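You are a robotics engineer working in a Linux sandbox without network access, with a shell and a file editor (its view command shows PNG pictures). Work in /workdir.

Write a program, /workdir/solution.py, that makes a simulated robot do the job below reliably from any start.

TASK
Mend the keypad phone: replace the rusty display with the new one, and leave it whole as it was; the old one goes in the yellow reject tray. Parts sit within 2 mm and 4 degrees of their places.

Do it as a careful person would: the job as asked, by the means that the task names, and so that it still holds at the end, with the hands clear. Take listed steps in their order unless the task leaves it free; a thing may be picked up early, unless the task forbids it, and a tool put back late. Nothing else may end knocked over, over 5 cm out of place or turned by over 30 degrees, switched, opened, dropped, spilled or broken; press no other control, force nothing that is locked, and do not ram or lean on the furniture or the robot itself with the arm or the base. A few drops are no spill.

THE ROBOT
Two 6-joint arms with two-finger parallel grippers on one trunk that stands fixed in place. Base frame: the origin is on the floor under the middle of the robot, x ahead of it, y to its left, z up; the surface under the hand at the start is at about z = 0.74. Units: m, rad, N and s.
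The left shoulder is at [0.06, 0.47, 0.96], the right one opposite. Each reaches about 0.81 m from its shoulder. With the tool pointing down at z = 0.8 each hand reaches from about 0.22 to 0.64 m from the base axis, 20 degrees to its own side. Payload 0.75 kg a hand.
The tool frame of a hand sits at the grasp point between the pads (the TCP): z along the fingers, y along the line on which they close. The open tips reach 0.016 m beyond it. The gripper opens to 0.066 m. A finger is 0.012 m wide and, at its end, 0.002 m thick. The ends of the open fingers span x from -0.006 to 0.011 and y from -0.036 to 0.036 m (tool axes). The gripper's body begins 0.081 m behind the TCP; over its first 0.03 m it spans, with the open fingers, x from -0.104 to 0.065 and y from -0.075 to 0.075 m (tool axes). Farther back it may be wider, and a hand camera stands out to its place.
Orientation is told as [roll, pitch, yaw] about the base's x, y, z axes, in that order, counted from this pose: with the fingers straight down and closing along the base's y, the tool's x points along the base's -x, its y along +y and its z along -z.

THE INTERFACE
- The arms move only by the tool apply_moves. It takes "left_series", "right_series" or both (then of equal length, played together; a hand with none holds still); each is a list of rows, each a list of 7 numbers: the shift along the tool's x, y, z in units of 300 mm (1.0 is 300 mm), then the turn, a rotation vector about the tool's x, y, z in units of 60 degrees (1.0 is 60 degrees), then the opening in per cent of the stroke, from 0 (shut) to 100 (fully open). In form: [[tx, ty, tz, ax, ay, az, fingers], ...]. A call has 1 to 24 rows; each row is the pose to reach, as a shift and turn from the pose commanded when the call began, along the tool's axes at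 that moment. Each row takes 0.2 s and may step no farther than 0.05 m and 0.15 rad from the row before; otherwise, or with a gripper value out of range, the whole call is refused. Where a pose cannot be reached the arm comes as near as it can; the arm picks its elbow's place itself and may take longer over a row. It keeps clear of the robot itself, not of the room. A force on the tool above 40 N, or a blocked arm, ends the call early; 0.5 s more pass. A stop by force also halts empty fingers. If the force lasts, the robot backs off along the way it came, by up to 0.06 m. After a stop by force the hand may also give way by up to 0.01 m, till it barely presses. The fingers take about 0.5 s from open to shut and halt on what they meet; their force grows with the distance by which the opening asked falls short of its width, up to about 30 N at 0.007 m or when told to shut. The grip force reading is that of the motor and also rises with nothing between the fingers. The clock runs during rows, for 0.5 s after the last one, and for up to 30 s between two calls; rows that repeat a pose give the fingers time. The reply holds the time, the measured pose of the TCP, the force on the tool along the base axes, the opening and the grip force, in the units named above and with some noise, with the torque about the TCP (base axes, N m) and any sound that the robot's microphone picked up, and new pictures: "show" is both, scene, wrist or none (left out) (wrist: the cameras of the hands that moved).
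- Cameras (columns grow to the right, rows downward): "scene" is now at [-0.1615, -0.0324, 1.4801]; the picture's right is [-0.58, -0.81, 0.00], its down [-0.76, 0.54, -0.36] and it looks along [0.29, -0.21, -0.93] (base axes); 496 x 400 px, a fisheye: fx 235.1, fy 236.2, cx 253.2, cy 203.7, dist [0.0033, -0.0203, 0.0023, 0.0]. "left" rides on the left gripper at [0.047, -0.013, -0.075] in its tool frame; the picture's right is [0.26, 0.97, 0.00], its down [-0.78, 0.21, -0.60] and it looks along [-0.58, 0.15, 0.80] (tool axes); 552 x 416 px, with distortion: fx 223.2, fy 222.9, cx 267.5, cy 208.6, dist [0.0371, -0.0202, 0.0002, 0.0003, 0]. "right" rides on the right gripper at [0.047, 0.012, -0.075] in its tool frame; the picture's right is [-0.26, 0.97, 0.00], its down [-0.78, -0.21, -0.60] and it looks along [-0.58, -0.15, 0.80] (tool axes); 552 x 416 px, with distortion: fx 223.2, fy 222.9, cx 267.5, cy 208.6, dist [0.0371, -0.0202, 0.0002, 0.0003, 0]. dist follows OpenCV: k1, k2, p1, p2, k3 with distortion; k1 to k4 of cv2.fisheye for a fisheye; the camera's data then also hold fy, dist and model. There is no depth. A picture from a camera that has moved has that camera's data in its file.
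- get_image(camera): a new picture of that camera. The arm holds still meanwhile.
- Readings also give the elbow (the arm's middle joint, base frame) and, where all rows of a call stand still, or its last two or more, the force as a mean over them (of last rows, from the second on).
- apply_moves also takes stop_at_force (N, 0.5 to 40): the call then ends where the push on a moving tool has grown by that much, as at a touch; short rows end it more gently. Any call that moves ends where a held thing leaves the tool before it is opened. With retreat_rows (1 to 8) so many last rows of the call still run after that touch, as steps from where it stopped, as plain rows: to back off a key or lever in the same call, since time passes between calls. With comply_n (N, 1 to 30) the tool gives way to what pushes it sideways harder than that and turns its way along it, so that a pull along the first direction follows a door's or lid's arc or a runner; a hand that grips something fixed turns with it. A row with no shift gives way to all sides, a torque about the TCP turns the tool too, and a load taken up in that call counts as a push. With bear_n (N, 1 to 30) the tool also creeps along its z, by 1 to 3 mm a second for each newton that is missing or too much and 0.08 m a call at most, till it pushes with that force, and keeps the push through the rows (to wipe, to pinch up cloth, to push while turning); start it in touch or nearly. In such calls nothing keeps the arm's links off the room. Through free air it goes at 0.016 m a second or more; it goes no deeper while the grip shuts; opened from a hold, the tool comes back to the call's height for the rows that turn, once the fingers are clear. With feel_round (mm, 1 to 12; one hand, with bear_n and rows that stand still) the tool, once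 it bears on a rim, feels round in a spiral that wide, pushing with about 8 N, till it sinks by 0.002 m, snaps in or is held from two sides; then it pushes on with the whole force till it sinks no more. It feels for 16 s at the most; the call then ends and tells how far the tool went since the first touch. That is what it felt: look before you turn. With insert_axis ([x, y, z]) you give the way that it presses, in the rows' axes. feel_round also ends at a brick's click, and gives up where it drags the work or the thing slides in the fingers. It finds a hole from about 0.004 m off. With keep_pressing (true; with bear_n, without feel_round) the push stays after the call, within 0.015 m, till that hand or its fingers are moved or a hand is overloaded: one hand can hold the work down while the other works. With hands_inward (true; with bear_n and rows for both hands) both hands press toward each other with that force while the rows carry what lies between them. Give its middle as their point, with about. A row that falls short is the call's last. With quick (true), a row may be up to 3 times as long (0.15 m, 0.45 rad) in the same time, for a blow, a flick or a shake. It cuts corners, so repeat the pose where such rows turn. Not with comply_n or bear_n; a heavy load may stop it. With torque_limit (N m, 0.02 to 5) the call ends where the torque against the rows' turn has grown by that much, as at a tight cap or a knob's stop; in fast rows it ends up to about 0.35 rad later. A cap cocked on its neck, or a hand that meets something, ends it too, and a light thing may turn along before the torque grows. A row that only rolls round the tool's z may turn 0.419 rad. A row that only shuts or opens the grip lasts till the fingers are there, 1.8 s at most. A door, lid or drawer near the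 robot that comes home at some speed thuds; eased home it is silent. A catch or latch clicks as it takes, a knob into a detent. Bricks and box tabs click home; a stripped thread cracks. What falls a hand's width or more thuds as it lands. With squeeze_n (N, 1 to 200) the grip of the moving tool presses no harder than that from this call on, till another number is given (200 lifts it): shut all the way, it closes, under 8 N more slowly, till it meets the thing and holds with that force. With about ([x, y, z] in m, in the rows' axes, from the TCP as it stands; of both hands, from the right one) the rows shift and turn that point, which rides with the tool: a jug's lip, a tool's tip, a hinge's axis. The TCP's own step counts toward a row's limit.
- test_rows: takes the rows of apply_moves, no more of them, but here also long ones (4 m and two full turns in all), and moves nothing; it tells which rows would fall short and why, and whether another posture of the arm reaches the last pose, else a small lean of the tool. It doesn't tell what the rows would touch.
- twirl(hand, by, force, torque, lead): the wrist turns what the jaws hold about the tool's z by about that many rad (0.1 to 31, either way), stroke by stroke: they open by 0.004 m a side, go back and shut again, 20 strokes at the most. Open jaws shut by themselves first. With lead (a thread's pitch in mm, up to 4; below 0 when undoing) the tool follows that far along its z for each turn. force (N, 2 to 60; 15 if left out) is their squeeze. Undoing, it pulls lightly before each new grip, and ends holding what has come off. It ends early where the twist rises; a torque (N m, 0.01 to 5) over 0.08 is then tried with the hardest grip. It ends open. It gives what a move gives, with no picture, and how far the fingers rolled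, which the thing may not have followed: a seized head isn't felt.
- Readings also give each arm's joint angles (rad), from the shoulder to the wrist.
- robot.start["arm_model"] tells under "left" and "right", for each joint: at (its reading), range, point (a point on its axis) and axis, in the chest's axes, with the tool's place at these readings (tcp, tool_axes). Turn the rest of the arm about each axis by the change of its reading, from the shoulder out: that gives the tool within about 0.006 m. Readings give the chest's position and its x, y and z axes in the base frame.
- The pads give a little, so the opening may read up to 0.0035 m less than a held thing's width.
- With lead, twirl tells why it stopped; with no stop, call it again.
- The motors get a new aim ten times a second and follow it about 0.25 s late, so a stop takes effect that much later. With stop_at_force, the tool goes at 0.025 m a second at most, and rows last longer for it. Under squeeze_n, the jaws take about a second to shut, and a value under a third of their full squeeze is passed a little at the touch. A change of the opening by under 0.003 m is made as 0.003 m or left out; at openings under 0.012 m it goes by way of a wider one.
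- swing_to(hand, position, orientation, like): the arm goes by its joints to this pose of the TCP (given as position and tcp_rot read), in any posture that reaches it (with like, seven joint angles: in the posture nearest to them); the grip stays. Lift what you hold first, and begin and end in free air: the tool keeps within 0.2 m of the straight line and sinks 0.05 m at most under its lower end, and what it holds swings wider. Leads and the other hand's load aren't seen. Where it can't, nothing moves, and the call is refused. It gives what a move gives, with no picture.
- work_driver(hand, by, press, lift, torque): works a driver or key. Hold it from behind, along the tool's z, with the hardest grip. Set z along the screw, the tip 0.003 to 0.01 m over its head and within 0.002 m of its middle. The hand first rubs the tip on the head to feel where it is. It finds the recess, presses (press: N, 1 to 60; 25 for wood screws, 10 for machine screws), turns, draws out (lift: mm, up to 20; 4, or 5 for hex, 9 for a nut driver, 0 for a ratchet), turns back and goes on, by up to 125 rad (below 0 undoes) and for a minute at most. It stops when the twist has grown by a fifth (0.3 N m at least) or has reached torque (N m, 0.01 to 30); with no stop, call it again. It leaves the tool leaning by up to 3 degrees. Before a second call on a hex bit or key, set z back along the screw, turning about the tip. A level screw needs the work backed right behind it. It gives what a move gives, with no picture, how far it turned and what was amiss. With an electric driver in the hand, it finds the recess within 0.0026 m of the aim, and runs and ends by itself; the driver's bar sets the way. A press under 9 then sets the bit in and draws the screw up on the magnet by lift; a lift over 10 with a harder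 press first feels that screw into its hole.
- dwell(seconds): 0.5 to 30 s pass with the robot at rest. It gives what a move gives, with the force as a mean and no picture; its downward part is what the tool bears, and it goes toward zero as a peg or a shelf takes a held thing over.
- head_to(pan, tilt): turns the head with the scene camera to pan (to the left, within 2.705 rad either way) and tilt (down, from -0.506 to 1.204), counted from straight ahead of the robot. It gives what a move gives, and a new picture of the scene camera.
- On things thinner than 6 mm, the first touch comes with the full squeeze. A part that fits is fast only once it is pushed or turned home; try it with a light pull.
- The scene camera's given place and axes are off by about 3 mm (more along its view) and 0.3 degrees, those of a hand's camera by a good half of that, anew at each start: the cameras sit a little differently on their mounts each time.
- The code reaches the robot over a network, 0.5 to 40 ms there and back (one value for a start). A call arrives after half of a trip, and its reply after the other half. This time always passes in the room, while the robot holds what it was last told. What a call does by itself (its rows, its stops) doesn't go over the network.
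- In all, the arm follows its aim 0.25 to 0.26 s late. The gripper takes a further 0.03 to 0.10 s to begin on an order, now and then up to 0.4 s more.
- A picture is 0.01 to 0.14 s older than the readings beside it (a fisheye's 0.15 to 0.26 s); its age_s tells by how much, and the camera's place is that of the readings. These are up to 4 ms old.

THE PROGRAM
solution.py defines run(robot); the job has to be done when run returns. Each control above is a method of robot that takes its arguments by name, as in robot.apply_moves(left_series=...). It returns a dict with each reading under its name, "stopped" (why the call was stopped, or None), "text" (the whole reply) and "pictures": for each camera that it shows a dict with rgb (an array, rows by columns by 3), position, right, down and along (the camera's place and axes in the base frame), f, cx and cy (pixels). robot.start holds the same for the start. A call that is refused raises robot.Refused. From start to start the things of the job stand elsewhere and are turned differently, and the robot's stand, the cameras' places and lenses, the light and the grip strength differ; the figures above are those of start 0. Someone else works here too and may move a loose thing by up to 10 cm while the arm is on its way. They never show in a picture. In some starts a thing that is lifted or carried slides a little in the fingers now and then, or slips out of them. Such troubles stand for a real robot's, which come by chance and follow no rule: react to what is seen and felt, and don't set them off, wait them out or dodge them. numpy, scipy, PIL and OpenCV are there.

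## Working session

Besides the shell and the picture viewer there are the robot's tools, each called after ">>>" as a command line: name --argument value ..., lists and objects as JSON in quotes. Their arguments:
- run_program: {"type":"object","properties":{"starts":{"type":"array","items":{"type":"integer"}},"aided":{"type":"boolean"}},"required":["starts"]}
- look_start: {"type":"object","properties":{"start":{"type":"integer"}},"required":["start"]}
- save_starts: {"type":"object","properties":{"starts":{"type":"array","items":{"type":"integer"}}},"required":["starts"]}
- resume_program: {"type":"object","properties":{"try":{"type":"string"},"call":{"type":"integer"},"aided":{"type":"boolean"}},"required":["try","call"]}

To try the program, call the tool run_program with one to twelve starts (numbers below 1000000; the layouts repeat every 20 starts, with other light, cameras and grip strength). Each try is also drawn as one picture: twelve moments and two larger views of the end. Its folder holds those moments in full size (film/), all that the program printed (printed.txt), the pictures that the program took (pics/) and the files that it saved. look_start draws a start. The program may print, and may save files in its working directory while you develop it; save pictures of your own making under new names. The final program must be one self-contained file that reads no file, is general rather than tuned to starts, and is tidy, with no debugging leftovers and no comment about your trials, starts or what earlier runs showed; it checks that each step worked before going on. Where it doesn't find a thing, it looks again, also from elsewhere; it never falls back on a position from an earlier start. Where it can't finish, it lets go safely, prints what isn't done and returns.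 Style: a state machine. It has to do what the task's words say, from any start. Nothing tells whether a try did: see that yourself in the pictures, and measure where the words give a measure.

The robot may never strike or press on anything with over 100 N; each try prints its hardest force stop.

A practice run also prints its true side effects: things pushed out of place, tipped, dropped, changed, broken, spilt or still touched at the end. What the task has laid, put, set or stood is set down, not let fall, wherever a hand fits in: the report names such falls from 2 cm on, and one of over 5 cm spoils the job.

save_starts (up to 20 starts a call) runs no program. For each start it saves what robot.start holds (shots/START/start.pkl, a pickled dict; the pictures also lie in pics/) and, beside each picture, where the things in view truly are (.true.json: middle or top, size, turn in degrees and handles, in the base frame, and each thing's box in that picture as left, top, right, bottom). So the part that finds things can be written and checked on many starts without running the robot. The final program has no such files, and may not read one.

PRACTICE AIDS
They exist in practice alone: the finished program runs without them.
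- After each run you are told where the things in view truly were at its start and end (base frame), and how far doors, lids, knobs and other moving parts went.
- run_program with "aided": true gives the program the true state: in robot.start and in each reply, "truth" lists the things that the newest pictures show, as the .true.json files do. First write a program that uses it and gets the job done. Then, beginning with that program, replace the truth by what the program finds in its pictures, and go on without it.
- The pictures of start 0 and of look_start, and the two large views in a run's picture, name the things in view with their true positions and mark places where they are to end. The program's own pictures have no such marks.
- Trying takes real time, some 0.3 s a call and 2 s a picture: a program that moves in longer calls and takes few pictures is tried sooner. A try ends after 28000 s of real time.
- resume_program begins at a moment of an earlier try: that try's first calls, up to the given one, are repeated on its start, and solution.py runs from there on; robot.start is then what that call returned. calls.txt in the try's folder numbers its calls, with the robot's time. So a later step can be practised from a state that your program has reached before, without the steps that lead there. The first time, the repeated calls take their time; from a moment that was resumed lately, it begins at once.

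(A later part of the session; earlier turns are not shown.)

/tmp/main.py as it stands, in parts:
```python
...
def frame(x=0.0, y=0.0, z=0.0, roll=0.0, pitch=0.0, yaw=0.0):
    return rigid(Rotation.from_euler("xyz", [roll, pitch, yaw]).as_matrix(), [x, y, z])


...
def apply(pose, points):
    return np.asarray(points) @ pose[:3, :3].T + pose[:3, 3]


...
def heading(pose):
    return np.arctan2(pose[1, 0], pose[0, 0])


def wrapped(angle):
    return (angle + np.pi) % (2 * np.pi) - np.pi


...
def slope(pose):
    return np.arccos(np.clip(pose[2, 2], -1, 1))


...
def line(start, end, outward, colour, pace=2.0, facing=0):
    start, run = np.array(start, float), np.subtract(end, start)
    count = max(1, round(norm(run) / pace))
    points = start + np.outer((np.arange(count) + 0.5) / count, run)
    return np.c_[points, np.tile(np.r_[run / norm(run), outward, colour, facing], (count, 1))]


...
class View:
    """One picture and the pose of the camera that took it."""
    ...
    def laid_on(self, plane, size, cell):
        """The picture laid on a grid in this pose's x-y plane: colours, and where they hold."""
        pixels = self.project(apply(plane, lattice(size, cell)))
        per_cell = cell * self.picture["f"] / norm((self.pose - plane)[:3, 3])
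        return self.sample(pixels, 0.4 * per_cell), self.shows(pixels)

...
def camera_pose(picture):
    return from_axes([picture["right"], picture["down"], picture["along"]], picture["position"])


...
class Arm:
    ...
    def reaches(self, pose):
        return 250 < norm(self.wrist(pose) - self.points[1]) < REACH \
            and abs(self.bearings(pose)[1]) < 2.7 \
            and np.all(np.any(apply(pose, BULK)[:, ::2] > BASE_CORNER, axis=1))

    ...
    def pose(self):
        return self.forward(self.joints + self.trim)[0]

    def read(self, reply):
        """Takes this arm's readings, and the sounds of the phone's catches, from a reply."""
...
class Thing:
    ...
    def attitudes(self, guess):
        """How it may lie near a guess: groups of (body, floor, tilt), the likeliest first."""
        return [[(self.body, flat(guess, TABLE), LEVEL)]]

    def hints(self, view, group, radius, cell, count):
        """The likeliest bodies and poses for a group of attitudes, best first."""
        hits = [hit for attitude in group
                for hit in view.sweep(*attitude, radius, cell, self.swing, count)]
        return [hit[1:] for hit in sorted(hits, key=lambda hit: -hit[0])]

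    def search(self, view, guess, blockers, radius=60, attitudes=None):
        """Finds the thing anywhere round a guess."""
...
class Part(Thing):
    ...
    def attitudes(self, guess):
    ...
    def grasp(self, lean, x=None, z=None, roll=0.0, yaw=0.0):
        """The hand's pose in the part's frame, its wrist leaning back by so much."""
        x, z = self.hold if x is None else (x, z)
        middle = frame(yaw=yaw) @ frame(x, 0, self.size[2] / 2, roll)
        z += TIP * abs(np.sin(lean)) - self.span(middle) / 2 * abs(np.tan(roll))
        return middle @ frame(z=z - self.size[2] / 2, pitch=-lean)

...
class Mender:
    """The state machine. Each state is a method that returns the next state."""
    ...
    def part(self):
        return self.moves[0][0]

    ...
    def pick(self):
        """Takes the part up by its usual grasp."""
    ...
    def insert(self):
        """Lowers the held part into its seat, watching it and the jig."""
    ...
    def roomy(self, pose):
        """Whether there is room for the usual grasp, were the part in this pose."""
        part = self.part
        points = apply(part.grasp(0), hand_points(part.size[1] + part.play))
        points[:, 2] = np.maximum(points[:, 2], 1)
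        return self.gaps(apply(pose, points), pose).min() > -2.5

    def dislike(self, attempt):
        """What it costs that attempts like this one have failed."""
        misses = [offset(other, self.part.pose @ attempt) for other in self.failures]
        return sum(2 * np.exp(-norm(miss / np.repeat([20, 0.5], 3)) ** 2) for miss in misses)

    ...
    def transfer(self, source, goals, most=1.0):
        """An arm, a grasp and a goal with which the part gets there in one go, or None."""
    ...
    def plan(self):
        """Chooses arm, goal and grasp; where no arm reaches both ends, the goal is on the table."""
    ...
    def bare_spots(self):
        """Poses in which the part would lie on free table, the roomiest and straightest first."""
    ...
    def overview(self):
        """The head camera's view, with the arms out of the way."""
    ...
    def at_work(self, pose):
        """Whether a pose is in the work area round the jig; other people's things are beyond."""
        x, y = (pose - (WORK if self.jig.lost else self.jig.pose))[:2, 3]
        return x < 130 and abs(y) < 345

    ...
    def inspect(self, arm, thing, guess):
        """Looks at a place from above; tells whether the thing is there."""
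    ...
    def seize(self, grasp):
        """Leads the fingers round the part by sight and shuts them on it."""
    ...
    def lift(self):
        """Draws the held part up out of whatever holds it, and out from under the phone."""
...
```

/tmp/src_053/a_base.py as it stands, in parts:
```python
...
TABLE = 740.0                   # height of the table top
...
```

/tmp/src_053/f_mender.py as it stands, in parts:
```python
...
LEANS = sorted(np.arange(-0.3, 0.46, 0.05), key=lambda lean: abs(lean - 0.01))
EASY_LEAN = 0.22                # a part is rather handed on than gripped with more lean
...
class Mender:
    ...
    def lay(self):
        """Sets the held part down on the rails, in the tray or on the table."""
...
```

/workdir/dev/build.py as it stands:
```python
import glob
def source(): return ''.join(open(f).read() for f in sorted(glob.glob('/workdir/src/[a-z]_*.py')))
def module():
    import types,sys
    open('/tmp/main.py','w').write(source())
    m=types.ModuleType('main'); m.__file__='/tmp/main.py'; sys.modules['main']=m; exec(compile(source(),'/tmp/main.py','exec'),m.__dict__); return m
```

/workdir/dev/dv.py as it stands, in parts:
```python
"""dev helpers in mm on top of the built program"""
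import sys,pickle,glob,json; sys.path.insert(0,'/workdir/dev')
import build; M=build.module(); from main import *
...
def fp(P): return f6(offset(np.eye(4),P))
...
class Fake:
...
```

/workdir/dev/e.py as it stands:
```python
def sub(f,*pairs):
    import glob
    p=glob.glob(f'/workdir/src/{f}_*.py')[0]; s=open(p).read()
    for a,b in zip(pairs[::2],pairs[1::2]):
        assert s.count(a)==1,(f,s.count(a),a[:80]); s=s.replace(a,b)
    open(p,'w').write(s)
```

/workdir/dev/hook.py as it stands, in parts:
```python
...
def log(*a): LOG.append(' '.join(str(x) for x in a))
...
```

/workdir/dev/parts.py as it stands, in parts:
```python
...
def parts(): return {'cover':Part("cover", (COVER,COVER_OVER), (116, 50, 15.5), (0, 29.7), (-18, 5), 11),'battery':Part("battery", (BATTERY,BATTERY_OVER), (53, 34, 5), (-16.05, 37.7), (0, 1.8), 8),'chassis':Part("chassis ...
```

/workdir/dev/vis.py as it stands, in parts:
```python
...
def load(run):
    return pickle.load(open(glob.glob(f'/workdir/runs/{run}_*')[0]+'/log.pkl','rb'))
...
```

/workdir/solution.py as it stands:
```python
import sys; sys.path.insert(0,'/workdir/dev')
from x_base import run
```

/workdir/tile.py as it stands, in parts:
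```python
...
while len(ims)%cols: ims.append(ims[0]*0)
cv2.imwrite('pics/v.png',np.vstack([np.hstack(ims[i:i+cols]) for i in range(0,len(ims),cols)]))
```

```bash
cd /workdir; cat > dev/base_fit.py <<'E'
from dv import *
import collections
out=pickle.load(open('/workdir/runs/054_start103/out.pkl','rb'))
a=Arm(Fake(3),'right',[])
def why(t):
    m=re.search(r'\(row 1: ([^;]*);',t); return m[1] if m else t[:30]
print(collections.Counter(why(t) for g,o,t in out))
D=[(g,o,'body' in why(t)) for g,o,t in out if 'body' in why(t) or 'every row' in t]
G=np.array([d[0] for d in D]); Y=np.array([d[2] for d in D]); O=np.array([d[1] for d in D])
pred=np.array([not np.all(np.any(apply(g,BULK)[:,::2]>BASE_CORNER,axis=1)) for g in G])
print(len(D),'blocked',Y.sum(),'missed',(Y&~pred).sum(),'overcautious',(pred&~Y).sum())
low=[(g,o) for g,o,y in D if not y and g[2,3]<750]
for g,o in sorted(low,key=lambda e:e[0][0,3])[:25]: print(fp(g),o,np.round(Rotation.from_matrix(g[:3,:3]).as_euler('xyz'),2), np.round(g[:3,2],2))
E
python3 dev/base_fit.py
```

```text
Counter({"the arm would meet the robot's body": 849, 'every row is in reach': 643, 'joint 6 at its end (1 is at the shoulder)': 4, "the arm can't take that pose from this posture": 4})
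1492 blocked 849 missed 191 overcautious 70
[187.18 -83.41 742.00 | 4 273 -26] 0 [ 0.    0.27 -0.03] [ 0.27 -0.01  0.96]
[187.28 -294.88 742.00 | 219 488 72] 100 [0.26 0.47 0.14] [ 0.47 -0.19  0.86]
[188.31 -135.06 746.72 | 31 384 -157] 0 [ 0.    0.38 -0.16] [ 0.37 -0.06  0.93]
[190.47 -196.73 742.00 | 13 378 -68] 0 [ 0.    0.38 -0.07] [ 0.37 -0.03  0.93]
[190.62 -304.56 742.00 | -44 557 155] 68 [-0.    0.56  0.16] [0.52 0.08 0.85]
[194.31 -278.30 742.00 | 298 474 187] 100 [0.37 0.43 0.27] [ 0.47 -0.24  0.85]
[194.71 -196.39 742.00 | 3 236 -22] 68 [-0.    0.24 -0.02] [ 0.23 -0.01  0.97]
[199.02 -254.70 742.00 | 154 554 -526] 68 [ 0.    0.57 -0.54] [ 0.46 -0.28  0.84]
[200.78 -243.68 742.00 | -55 582 355] 0 [0.06 0.58 0.38] [0.53 0.15 0.84]
[200.94 -153.06 742.00 | 332 384 -101] 68 [ 0.33  0.39 -0.04] [ 0.35 -0.34  0.87]
[201.15 -206.06 742.00 | -59 597 -625] 0 [-0.27  0.53 -0.72] [ 0.54 -0.12  0.83]
[201.15 -213.82 742.00 | -68 507 -497] 100 [-0.21  0.47 -0.56] [ 0.48 -0.06  0.87]
[201.16 -79.61 742.00 | 235 293 -197] 0 [ 0.21  0.31 -0.17] [ 0.26 -0.26  0.93]
[201.45 -64.56 742.00 | 143 412 199] 0 [0.19 0.39 0.24] [ 0.41 -0.1   0.91]
[202.18 -165.73 742.00 | 815 -76 2848] 0 [ 0.   -0.56  2.96] [ 0.52 -0.1   0.85]
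[205.53 -133.91 742.00 | -143 552 493] 0 [0.   0.56 0.51] [0.47 0.26 0.85]
[206.10 -143.47 742.00 | 247 513 128] 68 [0.31 0.49 0.21] [ 0.5  -0.2   0.84]
[207.38 -161.47 742.00 | 21 308 -137] 68 [ 0.    0.31 -0.14] [ 0.3  -0.04  0.95]
[207.52 -269.24 742.00 | -130 651 -425] 100 [-0.3   0.59 -0.53] [ 0.61 -0.01  0.79]
[207.56 -148.14 742.00 | 329 266 191] 0 [0.36 0.23 0.24] [ 0.29 -0.29  0.91]
[209.48 -219.34 742.00 | 317 248 -203] 68 [ 0.3   0.28 -0.16] [ 0.21 -0.33  0.92]
[210.27 -249.40 742.00 | -325 265 -5] 68 [-0.33  0.26 -0.05] [0.26 0.31 0.91]
[210.75 -89.84 742.00 | 24 436 -109] 68 [-0.    0.44 -0.11] [ 0.42 -0.05  0.91]
[211.06 -273.26 742.00 | 58 611 -770] 68 [-0.2   0.57 -0.85] [ 0.5  -0.27  0.83]
[211.69 -90.42 742.00 | 633 -171 2546] 0 [ 0.   -0.49  2.61] [ 0.4  -0.24  0.88]
```

```bash
cd /workdir; cat >> dev/base_fit.py <<'E'
from scipy.optimize import minimize
def margin(p,G):
    P=p[2:].reshape(-1,3); P=np.r_[P,P*(1,-1,1)]
    W=np.einsum('nij,kj->nki',G[:,:3,:3],P)+G[:,None,:3,3]
    return np.maximum(W[...,0]-p[0],W[...,2]-p[1]).min(1)
def loss(p,s): return np.mean(np.logaddexp(0,np.where(Y,1,-1)*margin(p,G)/s))
rng=np.random.default_rng(1)
for K in (4,5,6):
  best=[]
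  for t in range(4):
    p=np.r_[185,820,np.array([(-20,40,50),(-40,70,95),(100,20,100),(20,45,50),(40,70,95),(-10,35,10)][:K]).ravel()]+rng.normal(0,6,2+3*K)
    for s in (6,3,1.5): p=minimize(loss,p,args=(s,),method='BFGS',options=dict(maxiter=150,eps=1e-2)).x
    m=margin(p,G); best.append((loss(p,1.5),(Y&(m>0)).sum(),(~Y&(m<=0)).sum(),m[Y].max().round(1),m[~Y].min().round(1),p.round()))
  for b in sorted(best,key=lambda b:b[0])[:2]: print(K,*b)
E
python3 dev/base_fit.py | tail -6
```

```text
4 0.062180646059008145 18 22 7.1 -7.5 [199. 868.   3.  32.  34. -33.  -0. 121.  81.  12. 140.   6.  56.  89.]
4 0.07744966432719941 23 21 9.5 -10.7 [197. 866.   1.  34.  32. -28.  15.  99.  70.  12. 136.  10.  57.  89.]
5 0.05910982020908011 19 22 6.6 -6.5 [193. 867.  -4.  35.  34. -39.  -0. 118.  80.  -9. 139.  13.  34.  38.   7.  62.  88.]
5 0.05920484740249109 18 19 7.1 -6.1 [197. 865.   1.  32.  32. -34.   0. 117.  72.  17. 134.  13.  28.  40.   6.  57.  86.]
6 0.04799684440854821 14 16 7.0 -4.8 [189. 858.  -7.  60.  79. -45.  -0. 110.  86.  13. 129.  27.  30.  49.  16.  66. 101.  -3.  38.  24.]
6 0.04866362182147565 15 17 4.7 -4.5 [188. 855. -13.  50.  74. -46.  -0. 107.  83.  16. 126.  22.  46.  62.   8.  69. 106.  -3.  39.  21.]
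```

```bash
cd /workdir; python3 - <<'E'
import sys; sys.path.insert(0,'/workdir/dev')
from dv import *
ims=[]
for run in ('053_start101','053_start107','053_start103','053_start109'):
    f=sorted(glob.glob(f'runs/{run}/pics/*scene.png'))[-1]
    j=json.load(open(f[:-3]+'json')); j['rgb']=cv2.imread(f)
    V=View(j,camera_pose(j)); rgb,_=V.laid_on(frame(400,-100,740),300,1.5)
    im=np.ascontiguousarray(np.clip(rgb[::-1,::-1],0,255).astype(np.uint8))
    for x in (175,225,275): r=int(300-(x-400)/1.5); cv2.line(im,(0,r),(60,r),(0,0,255)); cv2.line(im,(540,r),(600,r),(0,0,255)); cv2.putText(im,str(x),(2,r-3),0,.4,(0,0,255))
    cv2.putText(im,run,(5,130),0,.6,(0,0,255)); ims.append(im[110:520])
cv2.imwrite('pics/v.png',np.vstack([np.hstack(ims[:2]),np.hstack(ims[2:])]))
E
```

```text
(no output)
```

View /workdir/pics/v.png

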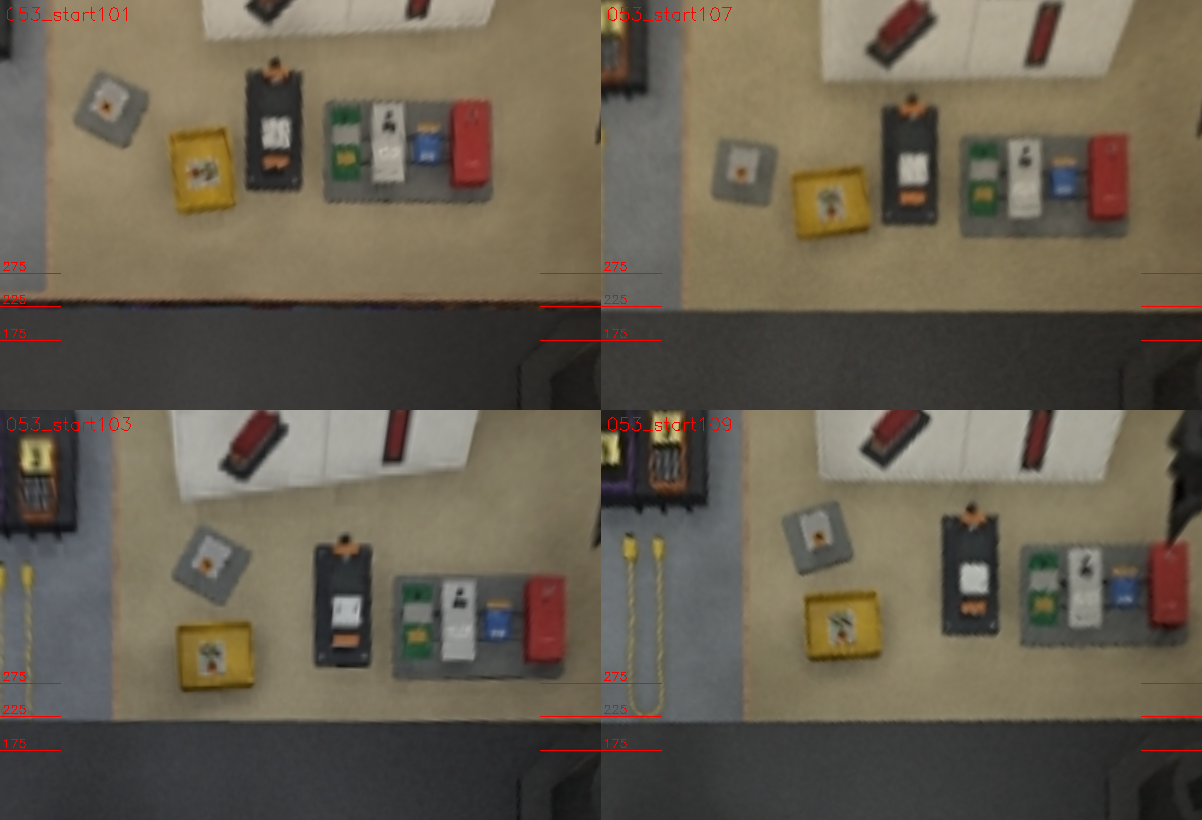

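```bash
cd /workdir; ls runs/053_start108/pics/*.png | sed 's/.*\///' | tr '\n' ' ' | cut -c1-2600; python3 - <<'E'
import glob,json
for f in sorted(glob.glob('/workdir/runs/053_start108/pics/*.json')):
    n=int(f.split('/')[-1][:3])
    if 170<n<330: print(f.split('/')[-1][:-5],[round(1000*x) for x in json.load(open(f))['position']],end='; ')
E
```

```text
000_left.png 000_right.png 000_scene.png 001_right.png 003_left.png 005_scene.png 007_right.png 010_right.png 012_right.png 015_scene.png 017_right.png 020_right.png 023_right.png 025_right.png 028_right.png 030_right.png 032_right.png 039_right.png 052_right.png 053_right.png 056_right.png 059_right.png 061_right.png 064_right.png 066_right.png 068_right.png 075_right.png 089_right.png 090_right.png 094_right.png 097_right.png 099_right.png 102_right.png 104_right.png 106_right.png 112_right.png 125_right.png 126_right.png 129_right.png 132_right.png 134_right.png 136_right.png 139_right.png 141_right.png 143_right.png 149_right.png 163_right.png 164_right.png 167_scene.png 169_left.png 174_right.png 177_scene.png 179_right.png 183_right.png 185_right.png 187_right.png 189_right.png 191_right.png 197_right.png 210_right.png 216_left.png 218_left.png 223_left.png 225_left.png 228_left.png 230_left.png 232_left.png 237_left.png 250_left.png 251_left.png 255_scene.png 258_right.png 265_left.png 269_right.png 274_left.png 278_right.png 283_left.png 287_right.png 289_right.png 294_left.png 298_right.png 302_left.png 307_right.png 313_scene.png 316_left.png 318_left.png 321_scene.png 322_scene.png 325_left.png 328_left.png 330_left.png 332_left.png 334_left.png 336_left.png 338_left.png 344_left.png 351_left.png 357_right.png 360_right.png 362_right.png 364_right.png 366_right.png 368_right.png 370_right.png 375_right.png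 377_right.png 380_right.png 381_right.png 383_right.png 385_right.png 387_right.png 389_right.png 391_right.png 393_right.png 395_right.png 397_right.png 399_right.png 403_right.png 404_right.png 406_right.png 409_right.png 411_right.png 413_right.png 416_right.png 418_right.png 420_right.png 422_right.png 424_right.png 429_right.png 431_right.png 432_right.png 434_right.png 436_right.png 438_right.png 440_right.png 442_right.png 444_right.png 446_right.png 448_right.png 450_right.png 452_right.png 455_right.png 457_right.png 459_right.png 461_right.png 463_right.png 465_right.png 467_right.png 469_right.png 471_right.png 473_right.png 475_right.png 477_right.png 479_right.png 483_right.png 484_right.png 486_right.png 489_right.png 491_right.png 494_right.png 496_right.png 498_right.png 503_right.png 505_right.png 506_right.png 508_right.png 510_right.png 512_right.png 514_right.png 516_right.png 518_right.png 520_right.png 522_right.png 524_right.png 526_right.png 528_right.png 533_right.png 534_right.png 537_right.png 549_right.png 550_right.png 553_right.png 556_right.png 558_right.png 560_right.png 562_right.png 565_right.png 570_right.p
174_right [399, -54, 910]; 177_scene [-156, 24, 1480]; 179_right [400, -53, 909]; 183_right [412, -51, 889]; 185_right [414, -50, 871]; 187_right [413, -52, 865]; 189_right [414, -52, 863]; 191_right [414, -52, 864]; 197_right [253, 22, 881]; 210_right [242, 22, 881]; 216_left [242, 0, 880]; 218_left [243, 45, 881]; 223_left [248, -5, 862]; 225_left [248, -4, 841]; 228_left [247, -4, 835]; 230_left [246, -3, 831]; 232_left [246, -3, 831]; 237_left [315, 108, 880]; 250_left [299, 107, 885]; 251_left [299, 107, 885]; 255_scene [-156, 24, 1480]; 258_right [377, -52, 881]; 265_left [321, -71, 842]; 269_right [343, -54, 978]; 274_left [343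, 74, 976]; 278_right [345, -204, 979]; 283_left [341, 205, 976]; 287_right [346, -332, 979]; 289_right [233, -52, 979]; 294_left [233, 74, 976]; 298_right [235, -202, 980]; 302_left [231, 205, 974]; 307_right [236, -333, 981]; 313_scene [-156, 24, 1480]; 316_left [455, 42, 864]; 318_left [426, 6, 870]; 321_scene [-156, 24, 1480]; 322_scene [-156, 24, 1480]; 325_left [422, 6, 868]; 328_left [446, 11, 855]; 
```

```bash
cd /workdir; python3 - <<'E'
import cv2,numpy as np,json
d='runs/053_start108/pics/'
n=['255_scene','258_right','265_left','269_right','274_left','313_scene']
ims=[]
for k in n:
    im=cv2.resize(cv2.imread(d+k+'.png'),(520,392)); cv2.putText(im,k,(5,20),0,.7,(0,255,255),2); ims.append(im)
cv2.imwrite('pics/v.png',np.vstack([np.hstack(ims[i:i+3]) for i in (0,3)]))
E
cat dev/replay.py
```

```text
"""rebuilds the planner's state at a recorded moment"""
from hook import *
import ov
def state(run,n,name):
    R=[e for e in ov.recs(run) if e['n']<=n and e['ok']]; m=Mender(Fake(int(run.split('_')[1])%20)); S['m']=m; S['r']=Rob(m.robot); m.arm=m.arms[R[-1]['side']=='left']
    for t in (m.jig,m.rails,m.tray,*m.parts):
        for e in R:
            if e['name']==t.name:
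                t.pose,t.score,t.cov=e['pose'],e['score'],e['cov']; t.sighting=inv(e['cam'])@e['pose']
                if isinstance(t,Part): t.body=t.faces[len(e['body'].edges)!=len(t.faces[0].edges)]
    part=[p for p in m.parts if p.name==name][0]
    part.handled=True; m.moves=m.moves[[p for p,_ in m.moves].index(part):]
    m.inside={p for p in m.parts[:5] if p is not part and (p.pose is None or norm((p.pose-m.jig.pose)[:2,3])<30)}
    return m
if __name__=='__main__':
    for a in sys.argv[1:]:
        run,n,name=a.split(':'); m=state(run,int(n),name); t=time.time(); LOG.clear()
        e=[e for e in ov.recs(run) if e['n']<=int(n) and e['name']==name][-1]; m.part.search(ov.viewof(run,e),e['pose'],[])
        print(a,'^'*m.part.overturned,f'{m.part.score:.2f}',f6(offset(m.jig.pose,m.part.pose)),'handy',m.handy()); LOG.clear(); m.free_grasps(m.part.pose); m.free_pushes(); print('\n'.join(LOG),f'{time.time()-t:.1f}s')
```

View /workdir/pics/v.png

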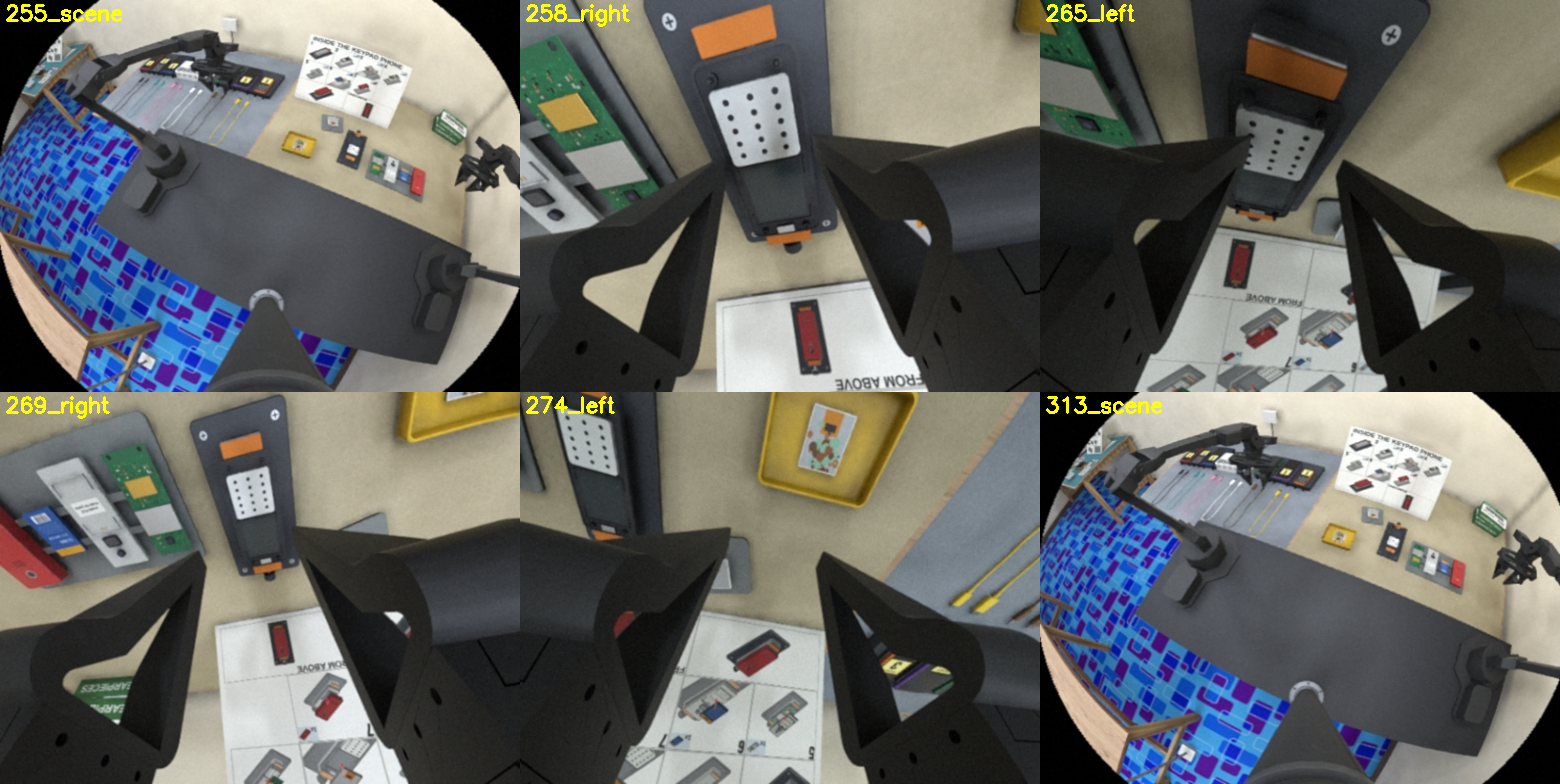

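```bash
cd /workdir; cat > dev/hint_rank.py <<'E'
from dv import *
from multiprocessing import Pool
import os
def true(n):
    T=json.load(open(glob.glob(f'/workdir/shots/{n%20}/pics/*scene.true.json')[0])); T=T if isinstance(T,list) else T.get('things',T)
    return {t['name']:1000*np.array(t['centre']) for t in T}
def one(d):
    n=int(d.split('start')[1]); out=[]; T={}
    for k in (n%20,):
        for f in glob.glob(f'/workdir/shots/{k}/pics/*.true.json'):
            J=json.load(open(f)); J=J if isinstance(J,list) else next(v for v in J.values() if isinstance(v,list))
            T.update({t['name']:1000*np.array(t.get('centre',t.get('middle',[0,0,0]))) for t in J})
    if 'new display' not in T or 'battery cover' not in T: return d,'no truth'
    fs=sorted(glob.glob(d+'/pics/*scene.png')); fs=[f for f in fs if 150<int(os.path.basename(f)[:3])<262][-1:]
    m=Mender(Fake(n%20)); m.jig.pose=frame(*T['battery cover'][:2],TABLE); m.jig.score=1
    for f in fs:
        j=json.load(open(f[:-3]+'json')); j['rgb']=cv2.imread(f)[...,::-1]; V=View(j,camera_pose(j))
        for t,key in ((m.parts[5],'new display'),(m.tray,'yellow reject tray')):
          for count in (4,12):
            tried=[]
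            for _,p in t.hints(V,t.attitudes(WORK)[0],420,4,count):
                if m.at_work(p) and all(norm((p-o)[:2,3])>40 for o in tried): tried.append(p)
            out.append(next((i for i,p in enumerate(tried) if norm(p[:2,3]-T[key][:2])<30),-1))
    return d[-12:],out
if __name__=='__main__':
    D=[d for r in ('043','044','045','053') for d in sorted(glob.glob(f'/workdir/runs/{r}_start*'))]
    with Pool(6) as P: print(*P.map(one,D),sep=' ')
E
nproc; time python3 dev/hint_rank.py
```

```text
2
('/043_start60', [1, 1, 0, 0]) ('/043_start61', [2, 2, 0, 0]) ('/043_start62', [3, 3, 0, 0]) ('/043_start63', [1, 1, 0, 0]) ('/043_start64', [1, 1, 0, 0]) ('/043_start65', [0, 0, 0, 0]) ('/043_start66', [0, 0, 0, 0]) ('/043_start67', [0, 0, 0, 0]) ('/043_start68', [2, 2, 0, 0]) ('/043_start69', [1, 1, 0, 0]) ('/044_start63', [1, 1, 0, 0]) ('/044_start70', [0, 0, 0, 0]) ('/044_start71', [0, 0, 0, 0]) ('/044_start72', [0, 0, 0, 0]) ('/044_start73', [1, 1, 0, 0]) ('/044_start74', [0, 0, 0, 0]) ('/044_start75', [1, 1, 0, 0]) ('/044_start76', [0, 0, 0, 0]) ('/044_start77', [0, 0, 0, 0]) ('/044_start78', [0, 0, 0, 0]) ('/044_start79', [1, 1, 0, 0]) ('/045_start63', [1, 1, 0, 0]) ('/045_start67', [0, 0, 0, 0]) ('/045_start80', [0, 0, 0, 0]) ('/045_start81', [1, 1, 0, 0]) ('/045_start83', [1, 1, 0, 0]) ('/045_start87', [1, 1, 0, 0]) ('/045_start88', [3, 3, 0, 0]) ('/045_start89', [1, 1, 0, 0]) ('/045_start93', [1, 1, 0, 0]) ('/045_start97', [0, 0, 0, 0]) ('053_start100', [2, 2, 0, 0]) ('053_start101', [1, 1, 0, 0]) ('053_start102', [1, 1, 0, 0]) ('053_start103', [1, 1, 0, 0]) ('053_start104', [0, 0, 0, 0]) ('053_start105', [0, 0, 0, 0]) ('053_start106', [0, 0, 0, 0]) ('053_start107', [3, 3, 0, 0]) ('053_start108', [1, 1, 0, 0]) ('053_start109', [1, 1, 0, 0])
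real	0m13.293s
user	0m24.619s
sys	0m1.026s
```

```bash
cd /workdir; python3 - <<'E'
import sys; sys.path.insert(0,'/workdir/dev')
from dv import *
m=Mender(Fake(8)); m.jig.pose=frame(435,-60,TABLE); m.jig.score=1; t=m.parts[5]
for n in (255,313):
    f=f'runs/053_start108/pics/{n}_scene.png'
    j=json.load(open(f[:-3]+'json')); j['rgb']=cv2.imread(f)[...,::-1]; V=View(j,camera_pose(j)); tried=[]
    for _,p in t.hints(V,t.attitudes(WORK)[0],420,4,4):
        if m.at_work(p) and all(norm((p-o)[:2,3])>40 for o in tried):
            tried.append(p); print(n,fp(p),[[any(a.reaches(p@frame(yaw=y)@frame(pitch=-l)@t.stance) for l in LEANS) for y in (0,np.pi,np.pi/2,-np.pi/2)] for a in m.arms])
E
```

```text
255 [344.00 128.00 769.00 | 0 0 0] [[False, False, True, False], [True, True, True, True]]
255 [528.00 56.00 755.00 | 0 0 450] [[False, False, False, False], [False, False, True, True]]
255 [432.00 -60.00 740.00 | 0 0 0] [[True, True, True, True], [True, False, False, True]]
255 [456.00 -228.00 740.00 | 0 0 0] [[True, True, True, True], [False, False, False, False]]
313 [344.00 128.00 769.00 | 0 0 0] [[False, False, True, False], [True, True, True, True]]
313 [544.00 52.00 740.00 | 0 0 0] [[False, False, False, False], [True, False, False, True]]
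313 [432.00 -60.00 740.00 | 0 0 0] [[True, True, True, True], [True, False, False, True]]
313 [456.00 -228.00 740.00 | 0 0 0] [[True, True, True, True], [False, False, False, False]]
```

```bash
cd /workdir/dev; python3 - <<'E'
from e import sub
sub('d','''BULK = [(-40, 0, 90), (0, -60, 70), (0, 60, 70), (115, 0, 100)]     # of the gripper
BASE_CORNER = (204, 836)                        # x or z beyond which that clears the robot's base
''','''# The gripper's outermost points, and the x or z beyond which they clear the robot's base.
BULK = [(x, side * y, z) for side in (-1, 1) for x, y, z in (
    (-3, 38, 24), (27, 30, 49), (-7, 60, 79), (16, 66, 101), (-45, 0, 110), (86, 13, 129))]
BASE_CORNER = np.array([192, 861])
''',
'''        self.opening = STROKE
        self.read(start)
''','''        self.berth = 0                          # more room for the base, if poses fell short
        self.opening = STROKE
        self.read(start)
''',
'''> BASE_CORNER, axis=1))''','''> BASE_CORNER + self.berth, axis=1))''',
'''            if reply["stopped"] or "out of reach" in reply["text"]:
                self.aim = self.joints
''','''            short = "out of reach" in reply["text"]
            if reply["stopped"] or short:
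                self.aim, self.berth = self.joints, self.berth + 3 * short
''')
sub('f','''            and self.dislike(part.grasp(0)) < 3 and self.roomy(part.pose)
''','''            and self.dislike(part.grasp(0)) < 3 and self.roomy(part.pose) \\
            and self.transfer(part.pose, [part.pose]) is not None
''',
'''        order = np.argsort(6 * np.abs(spots[:, 2]) - np.minimum(room, 35))
''','''        awkward = 6 * np.abs(spots[:, 2]) + norm(spots[:, :2], axis=1) / 15
        order = np.argsort(awkward - np.minimum(room, 35))
''',
'''        """Poses in which the part would lie on free table, the roomiest and straightest first."""
''','''        """Poses in which the part would lie on free table: roomy, straight and central first."""
''',
'''                       for yaw in (0, np.pi) for lean in LEANS)
''','''                       for yaw in (0, np.pi, -0.5, 0.5, -1.5, 1.5) for lean in LEANS)
''',
'''420, 4, 4):
            if len(tried) < 5 and''','''420, 4, 8):
            if len(tried) < 7 and''',
'''product((0, -110), (0, 150''','''product((0, -110, 90), (0, 150''')
E
cat > near.py <<'E'
"""practice only: lays the new display beside the robot's base and offsets the belief of where it is"""
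from hook import *
def prepare(m):
    rng=np.random.default_rng(int(1e4*abs(sum(m.robot.start['left_position'])))); pick=m.pick; stage=[0]
    def pick2():
        p=m.part; R=m.arms[0]
        if p.name!='new display' or stage[0]>1: return pick()
        y=m.jig.pose[1,3]+16
        if stage[0]==0:
            g=m.plan()
            if m.arm is R: m.ground,m.goal=None,frame(255,y,TABLE); stage[0]=1
            m.seize(g); m.lift()
            return m.insert if m.ground else m.lay
        m.inspect(R,p,p.pose); m.seize(p.grasp(-.45)); m.lift(); stage[0]=2
        m.ground,m.goal=None,frame(rng.uniform(190,203),y,TABLE,yaw=rng.uniform(-.3,.3)); log('PRINT belief: SHIFT',m.goal[:2,3].round())
        r=m.lay(); p.pose=frame(64,60)@p.pose; return r
    m.pick=pick2
E
cd ..; printf "import sys; sys.path.insert(0,'/workdir/dev')\nimport hook,near\ndef run(robot): hook.go(robot,near.prepare)\n" > solution.py
python3 - <<'E'
import sys; sys.path.insert(0,'/workdir/dev')
from dv import *
import os
# where the hand-over spots now fall
for n in range(100,110):
    d=f'runs/053_start{n}'; T={}
    for f in glob.glob(f'/workdir/shots/{n%20}/pics/*.true.json'):
        J=json.load(open(f)); J=J if isinstance(J,list) else next(v for v in J.values() if isinstance(v,list))
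        T.update({t['name']:(1000*np.array(t['centre']),np.radians(t['yaw']+90)) for t in J if 'centre' in t and 'yaw' in t})
    f=[f for f in sorted(glob.glob(d+'/pics/*scene.png')) if 150<int(os.path.basename(f)[:3])<262][-1]
    j=json.load(open(f[:-3]+'json')); j['rgb']=cv2.imread(f)[...,::-1]
    r=Fake(n%20); r.get_image=lambda **k: dict(pictures=dict(scene=j)); m=Mender(r); m.jig.pose=frame(*T['battery cover'][0][:2],TABLE); m.jig.score=1
    m.overview(); out=[]
    for k,src,goals in ((4,m.jig.pose@m.parts[4].seat,None),(5,frame(*T['new display'][0][:2],755,yaw=T['new display'][1]),None)):
        m.tray.pose=frame(*T['yellow reject tray'][0][:2],TABLE,yaw=wrapped(2*T['yellow reject tray'][1])/2); m.tray.score=1
        mv=m.moves; m.moves=mv[k:]; goals=m.goals()
        for most in (EASY_LEAN,1):
            w=m.transfer(src,goals,most); tag='direct'
            if w is None: w=m.transfer(src,[s for s in m.bare_spots() if m.transfer(s,goals,most)],most); tag='relay'
            if w: out.append(f'{tag} {w[0].side} lean{slope(w[1]):.2f} {w[2][:2,3].round()} {heading(w[2]):.1f}'); break
        m.moves=mv
    print(n,m.jig.pose[:2,3].round(),out)
E
```

```text
100 [ 385. -110.] ['direct right lean0.10 [305.  80.] 0.9', 'relay left lean0.00 [418.  12.] 0.0']
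101 [485. -60.] ['relay right lean0.15 [310. -36.] 0.0', 'relay left lean0.00 [310. -36.] 0.0']
102 [385. -60.] ['relay right lean0.00 [346.  36.] 0.0', 'relay left lean0.00 [394.  48.] 0.5']
103 [ 385. -160.] ['direct right lean0.00 [305.  30.] 0.1', 'relay left lean0.00 [262. -72.] 0.0']
104 [ 385. -110.] ['direct right lean0.10 [305.  80.] 0.9', 'relay left lean0.00 [406.   0.] 0.0']
105 [ 385. -110.] ['direct right lean0.10 [305.  80.] 0.9', 'relay left lean0.00 [382. -12.] 0.0']
106 [ 385. -110.] ['direct right lean0.10 [305.  80.] 0.9', 'relay left lean0.00 [406.   0.] 0.0']
107 [ 435. -110.] ['direct right lean0.00 [374.   9.] 0.1', 'relay left lean0.00 [286. 108.] 1.0']
108 [435. -60.] ['relay right lean0.00 [298.  12.] 0.0', 'relay left lean0.40 [298.  12.] 0.0']
109 [ 435. -210.] ['direct right lean0.00 [355. -20.] 0.1', 'direct right lean0.40 [ 456. -210.] 0.0']
```

```bash
cd /workdir/dev; python3 - <<'E'
from e import sub
sub('f','''                spots = [spot for spot in self.bare_spots() if self.transfer(spot, goals, most)]
                self.ground, way = None, self.transfer(part.pose, spots, most)
''','''                ways = (self.transfer(part.pose, [spot], most) for spot in self.bare_spots()
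                        if self.leads_on(spot, goals, most))
                self.ground, way = None, next(filter(None, ways), None)
''',
'''    def plan(self):
''','''    def leads_on(self, spot, goals, most=1.0):
        """Whether the part gets from this spot to a goal, even if it lies somewhat off."""
        return all(self.transfer(frame(12, aside) @ spot, goals, most) for aside in (-15, 15))

    def plan(self):
''',
'''        spots = chain((spot for spot in spots if self.transfer(spot, goals)), spots, [self.origin])
''','''        spots = chain((spot for spot in spots if self.leads_on(spot, goals)), spots, [self.origin])
''')
E
cat > plans.py <<'E'
from dv import *
import os,time
for n in range(20):
    d=next(iter(glob.glob(f'/workdir/runs/053_start{100+n}')+glob.glob(f'/workdir/runs/04[34]_start{60+n}'))); T={}
    for f in glob.glob(f'/workdir/shots/{n%20}/pics/*.true.json'):
        J=json.load(open(f)); J=J if isinstance(J,list) else next(v for v in J.values() if isinstance(v,list))
        T.update({t['name']:(1000*np.array(t['centre']),np.radians(t['yaw']+90)) for t in J if 'centre' in t and 'yaw' in t})
    f=[f for f in sorted(glob.glob(d+'/pics/*scene.png')) if 150<int(os.path.basename(f)[:3])<262][-1]
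    j=json.load(open(f[:-3]+'json')); j['rgb']=cv2.imread(f)[...,::-1]
    r=Fake(n%20); r.get_image=lambda **k: dict(pictures=dict(scene=j)); m=Mender(r); m.jig.pose=frame(*T['battery cover'][0][:2],TABLE); m.jig.score=1
    m.inspect=lambda arm,*a: setattr(m,'arm',arm) or True; m.park=lambda a: None
    m.tray.pose=frame(*T['yellow reject tray'][0][:2],TABLE,yaw=wrapped(2*T['yellow reject tray'][1])/2); m.tray.score=1; out=[]; mv=m.moves; t=time.time()
    for k,src in ((4,m.jig.pose@m.parts[4].seat),(5,frame(*T['new display'][0][:2],755,yaw=T['new display'][1]))):
        m.moves=mv[k:]; m.part.pose=src
        for _ in range(3):
            g=m.plan(); out.append(f'{m.arm.side[0]}{-np.arcsin(g[0,2]):.2f}>'+(m.ground.name[:3] if m.ground else f'{m.goal[:2,3].round()}{heading(m.goal):.1f}')); m.part.pose=m.goal
            if m.ground: break
        out.append('|')
    print(n,m.jig.pose[:2,3].round(),*out,f'{time.time()-t:.1f}s')
E
python3 plans.py
```

```text
0 [ 385. -110.] r0.10>rej | l-0.15>[430.   0.]1.0 r0.10>jig | 0.1s
1 [485. -60.] r0.15>[310. -36.]0.0 l-0.00>rej | l-0.00>[310. -36.]0.0 r0.15>jig | 0.1s
2 [385. -60.] r0.20>[394.  48.]0.5 l-0.00>rej | l-0.00>[346.  36.]0.0 r-0.00>jig | 0.2s
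3 [ 385. -160.] r-0.00>rej | l0.20>[406. -48.]-1.0 r-0.00>jig | 0.2s
4 [ 385. -110.] r0.10>rej | l-0.00>[406.   0.]0.0 r-0.00>jig | 0.1s
5 [ 385. -110.] r0.10>rej | l0.20>[430. -12.]0.0 r0.05>jig | 0.1s
6 [ 385. -110.] r0.10>rej | l-0.00>[406.   0.]0.0 r-0.00>jig | 0.1s
7 [ 435. -110.] r-0.00>rej | l-0.00>[274. -48.]0.0 r-0.00>jig | 0.2s
8 [435. -60.] r-0.00>[298.  12.]0.0 l-0.00>rej | l0.40>[298.  12.]0.0 r-0.00>jig | 1.6s
9 [ 435. -210.] r-0.00>rej | r0.40>jig | 1.6s
10 [ 385. -110.] r0.10>rej | l-0.05>[418.   0.]1.0 r0.05>jig | 0.1s
11 [ 385. -110.] r0.10>rej | l0.15>[358. -24.]0.0 r-0.00>jig | 0.2s
12 [ 385. -110.] r0.10>rej | l-0.00>[370. -12.]0.0 r-0.00>jig | 0.0s
13 [435. -60.] r-0.00>[298. -48.]0.0 l-0.00>rej | l-0.00>[298. -48.]0.0 r-0.00>jig | 0.1s
14 [ 385. -110.] r0.10>rej | l0.05>[382. -24.]0.0 r-0.00>jig | 0.0s
15 [ 385. -110.] r0.10>rej | l0.05>[394. -12.]0.0 r-0.00>jig | 0.0s
16 [ 385. -110.] r0.10>rej | l0.05>[382. -24.]0.0 r-0.00>jig | 0.0s
17 [435. -60.] r-0.00>[286.   0.]0.0 l-0.00>rej | l0.10>[286.   0.]0.0 r-0.00>jig | 0.1s
18 [ 385. -110.] r0.10>rej | r0.30>jig | 1.3s
19 [ 385. -110.] r0.10>rej | l0.15>[418. -12.]0.0 r-0.00>jig | 0.0s
```

```bash
cd /workdir/dev; python3 - <<'E'
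from e import sub
sub('f','''axis=1) / 15
        order = np.argsort(awkward - np.minimum(room, 35))''','''axis=1) / 10
        order = np.argsort(awkward - np.minimum(room, 26))''')
E
python3 plans.py
```

```text
0 [ 385. -110.] r0.10>rej | l0.10>[406. -12.]0.0 r-0.00>jig | 0.0s
1 [485. -60.] r0.15>[310.   0.]0.0 l-0.00>rej | l-0.00>[310.   0.]0.0 r0.15>jig | 0.1s
2 [385. -60.] r0.20>[394.  48.]0.5 l-0.00>rej | l-0.00>[346.  36.]0.0 r-0.00>jig | 0.2s
3 [ 385. -160.] r-0.00>rej | l0.20>[406. -48.]-1.0 r-0.00>jig | 0.2s
4 [ 385. -110.] r0.10>rej | l-0.00>[406.   0.]0.0 r-0.00>jig | 0.0s
5 [ 385. -110.] r0.10>rej | l0.20>[430. -12.]0.0 r0.05>jig | 0.0s
6 [ 385. -110.] r0.10>rej | l-0.00>[406.   0.]0.0 r-0.00>jig | 0.0s
7 [ 435. -110.] r-0.00>rej | l-0.00>[274. -48.]0.0 r-0.00>jig | 0.0s
8 [435. -60.] r-0.00>[298.  12.]0.0 l-0.00>rej | l0.40>[298.  12.]0.0 r-0.00>jig | 1.6s
9 [ 435. -210.] r-0.00>rej | r0.40>jig | 1.7s
10 [ 385. -110.] r0.10>rej | l0.05>[394. -12.]0.0 r-0.00>jig | 0.0s
11 [ 385. -110.] r0.10>rej | l0.15>[358. -24.]0.0 r-0.00>jig | 0.0s
12 [ 385. -110.] r0.10>rej | l-0.00>[370. -12.]0.0 r-0.00>jig | 0.0s
13 [435. -60.] r-0.00>[298. -24.]0.0 l-0.00>rej | l-0.00>[298. -24.]0.0 r-0.00>jig | 0.1s
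14 [ 385. -110.] r0.10>rej | l0.05>[382. -24.]0.0 r-0.00>jig | 0.0s
15 [ 385. -110.] r0.10>rej | l0.05>[394. -12.]0.0 r-0.00>jig | 0.0s
16 [ 385. -110.] r0.10>rej | l0.05>[382. -24.]0.0 r-0.00>jig | 0.0s
17 [435. -60.] r-0.00>[298.  12.]0.0 l-0.00>rej | l0.10>[298.  12.]0.0 r-0.00>jig | 0.1s
18 [ 385. -110.] r0.10>rej | r0.30>jig | 1.4s
19 [ 385. -110.] r0.10>rej | l0.15>[418. -12.]0.0 r-0.00>jig | 0.0s
```

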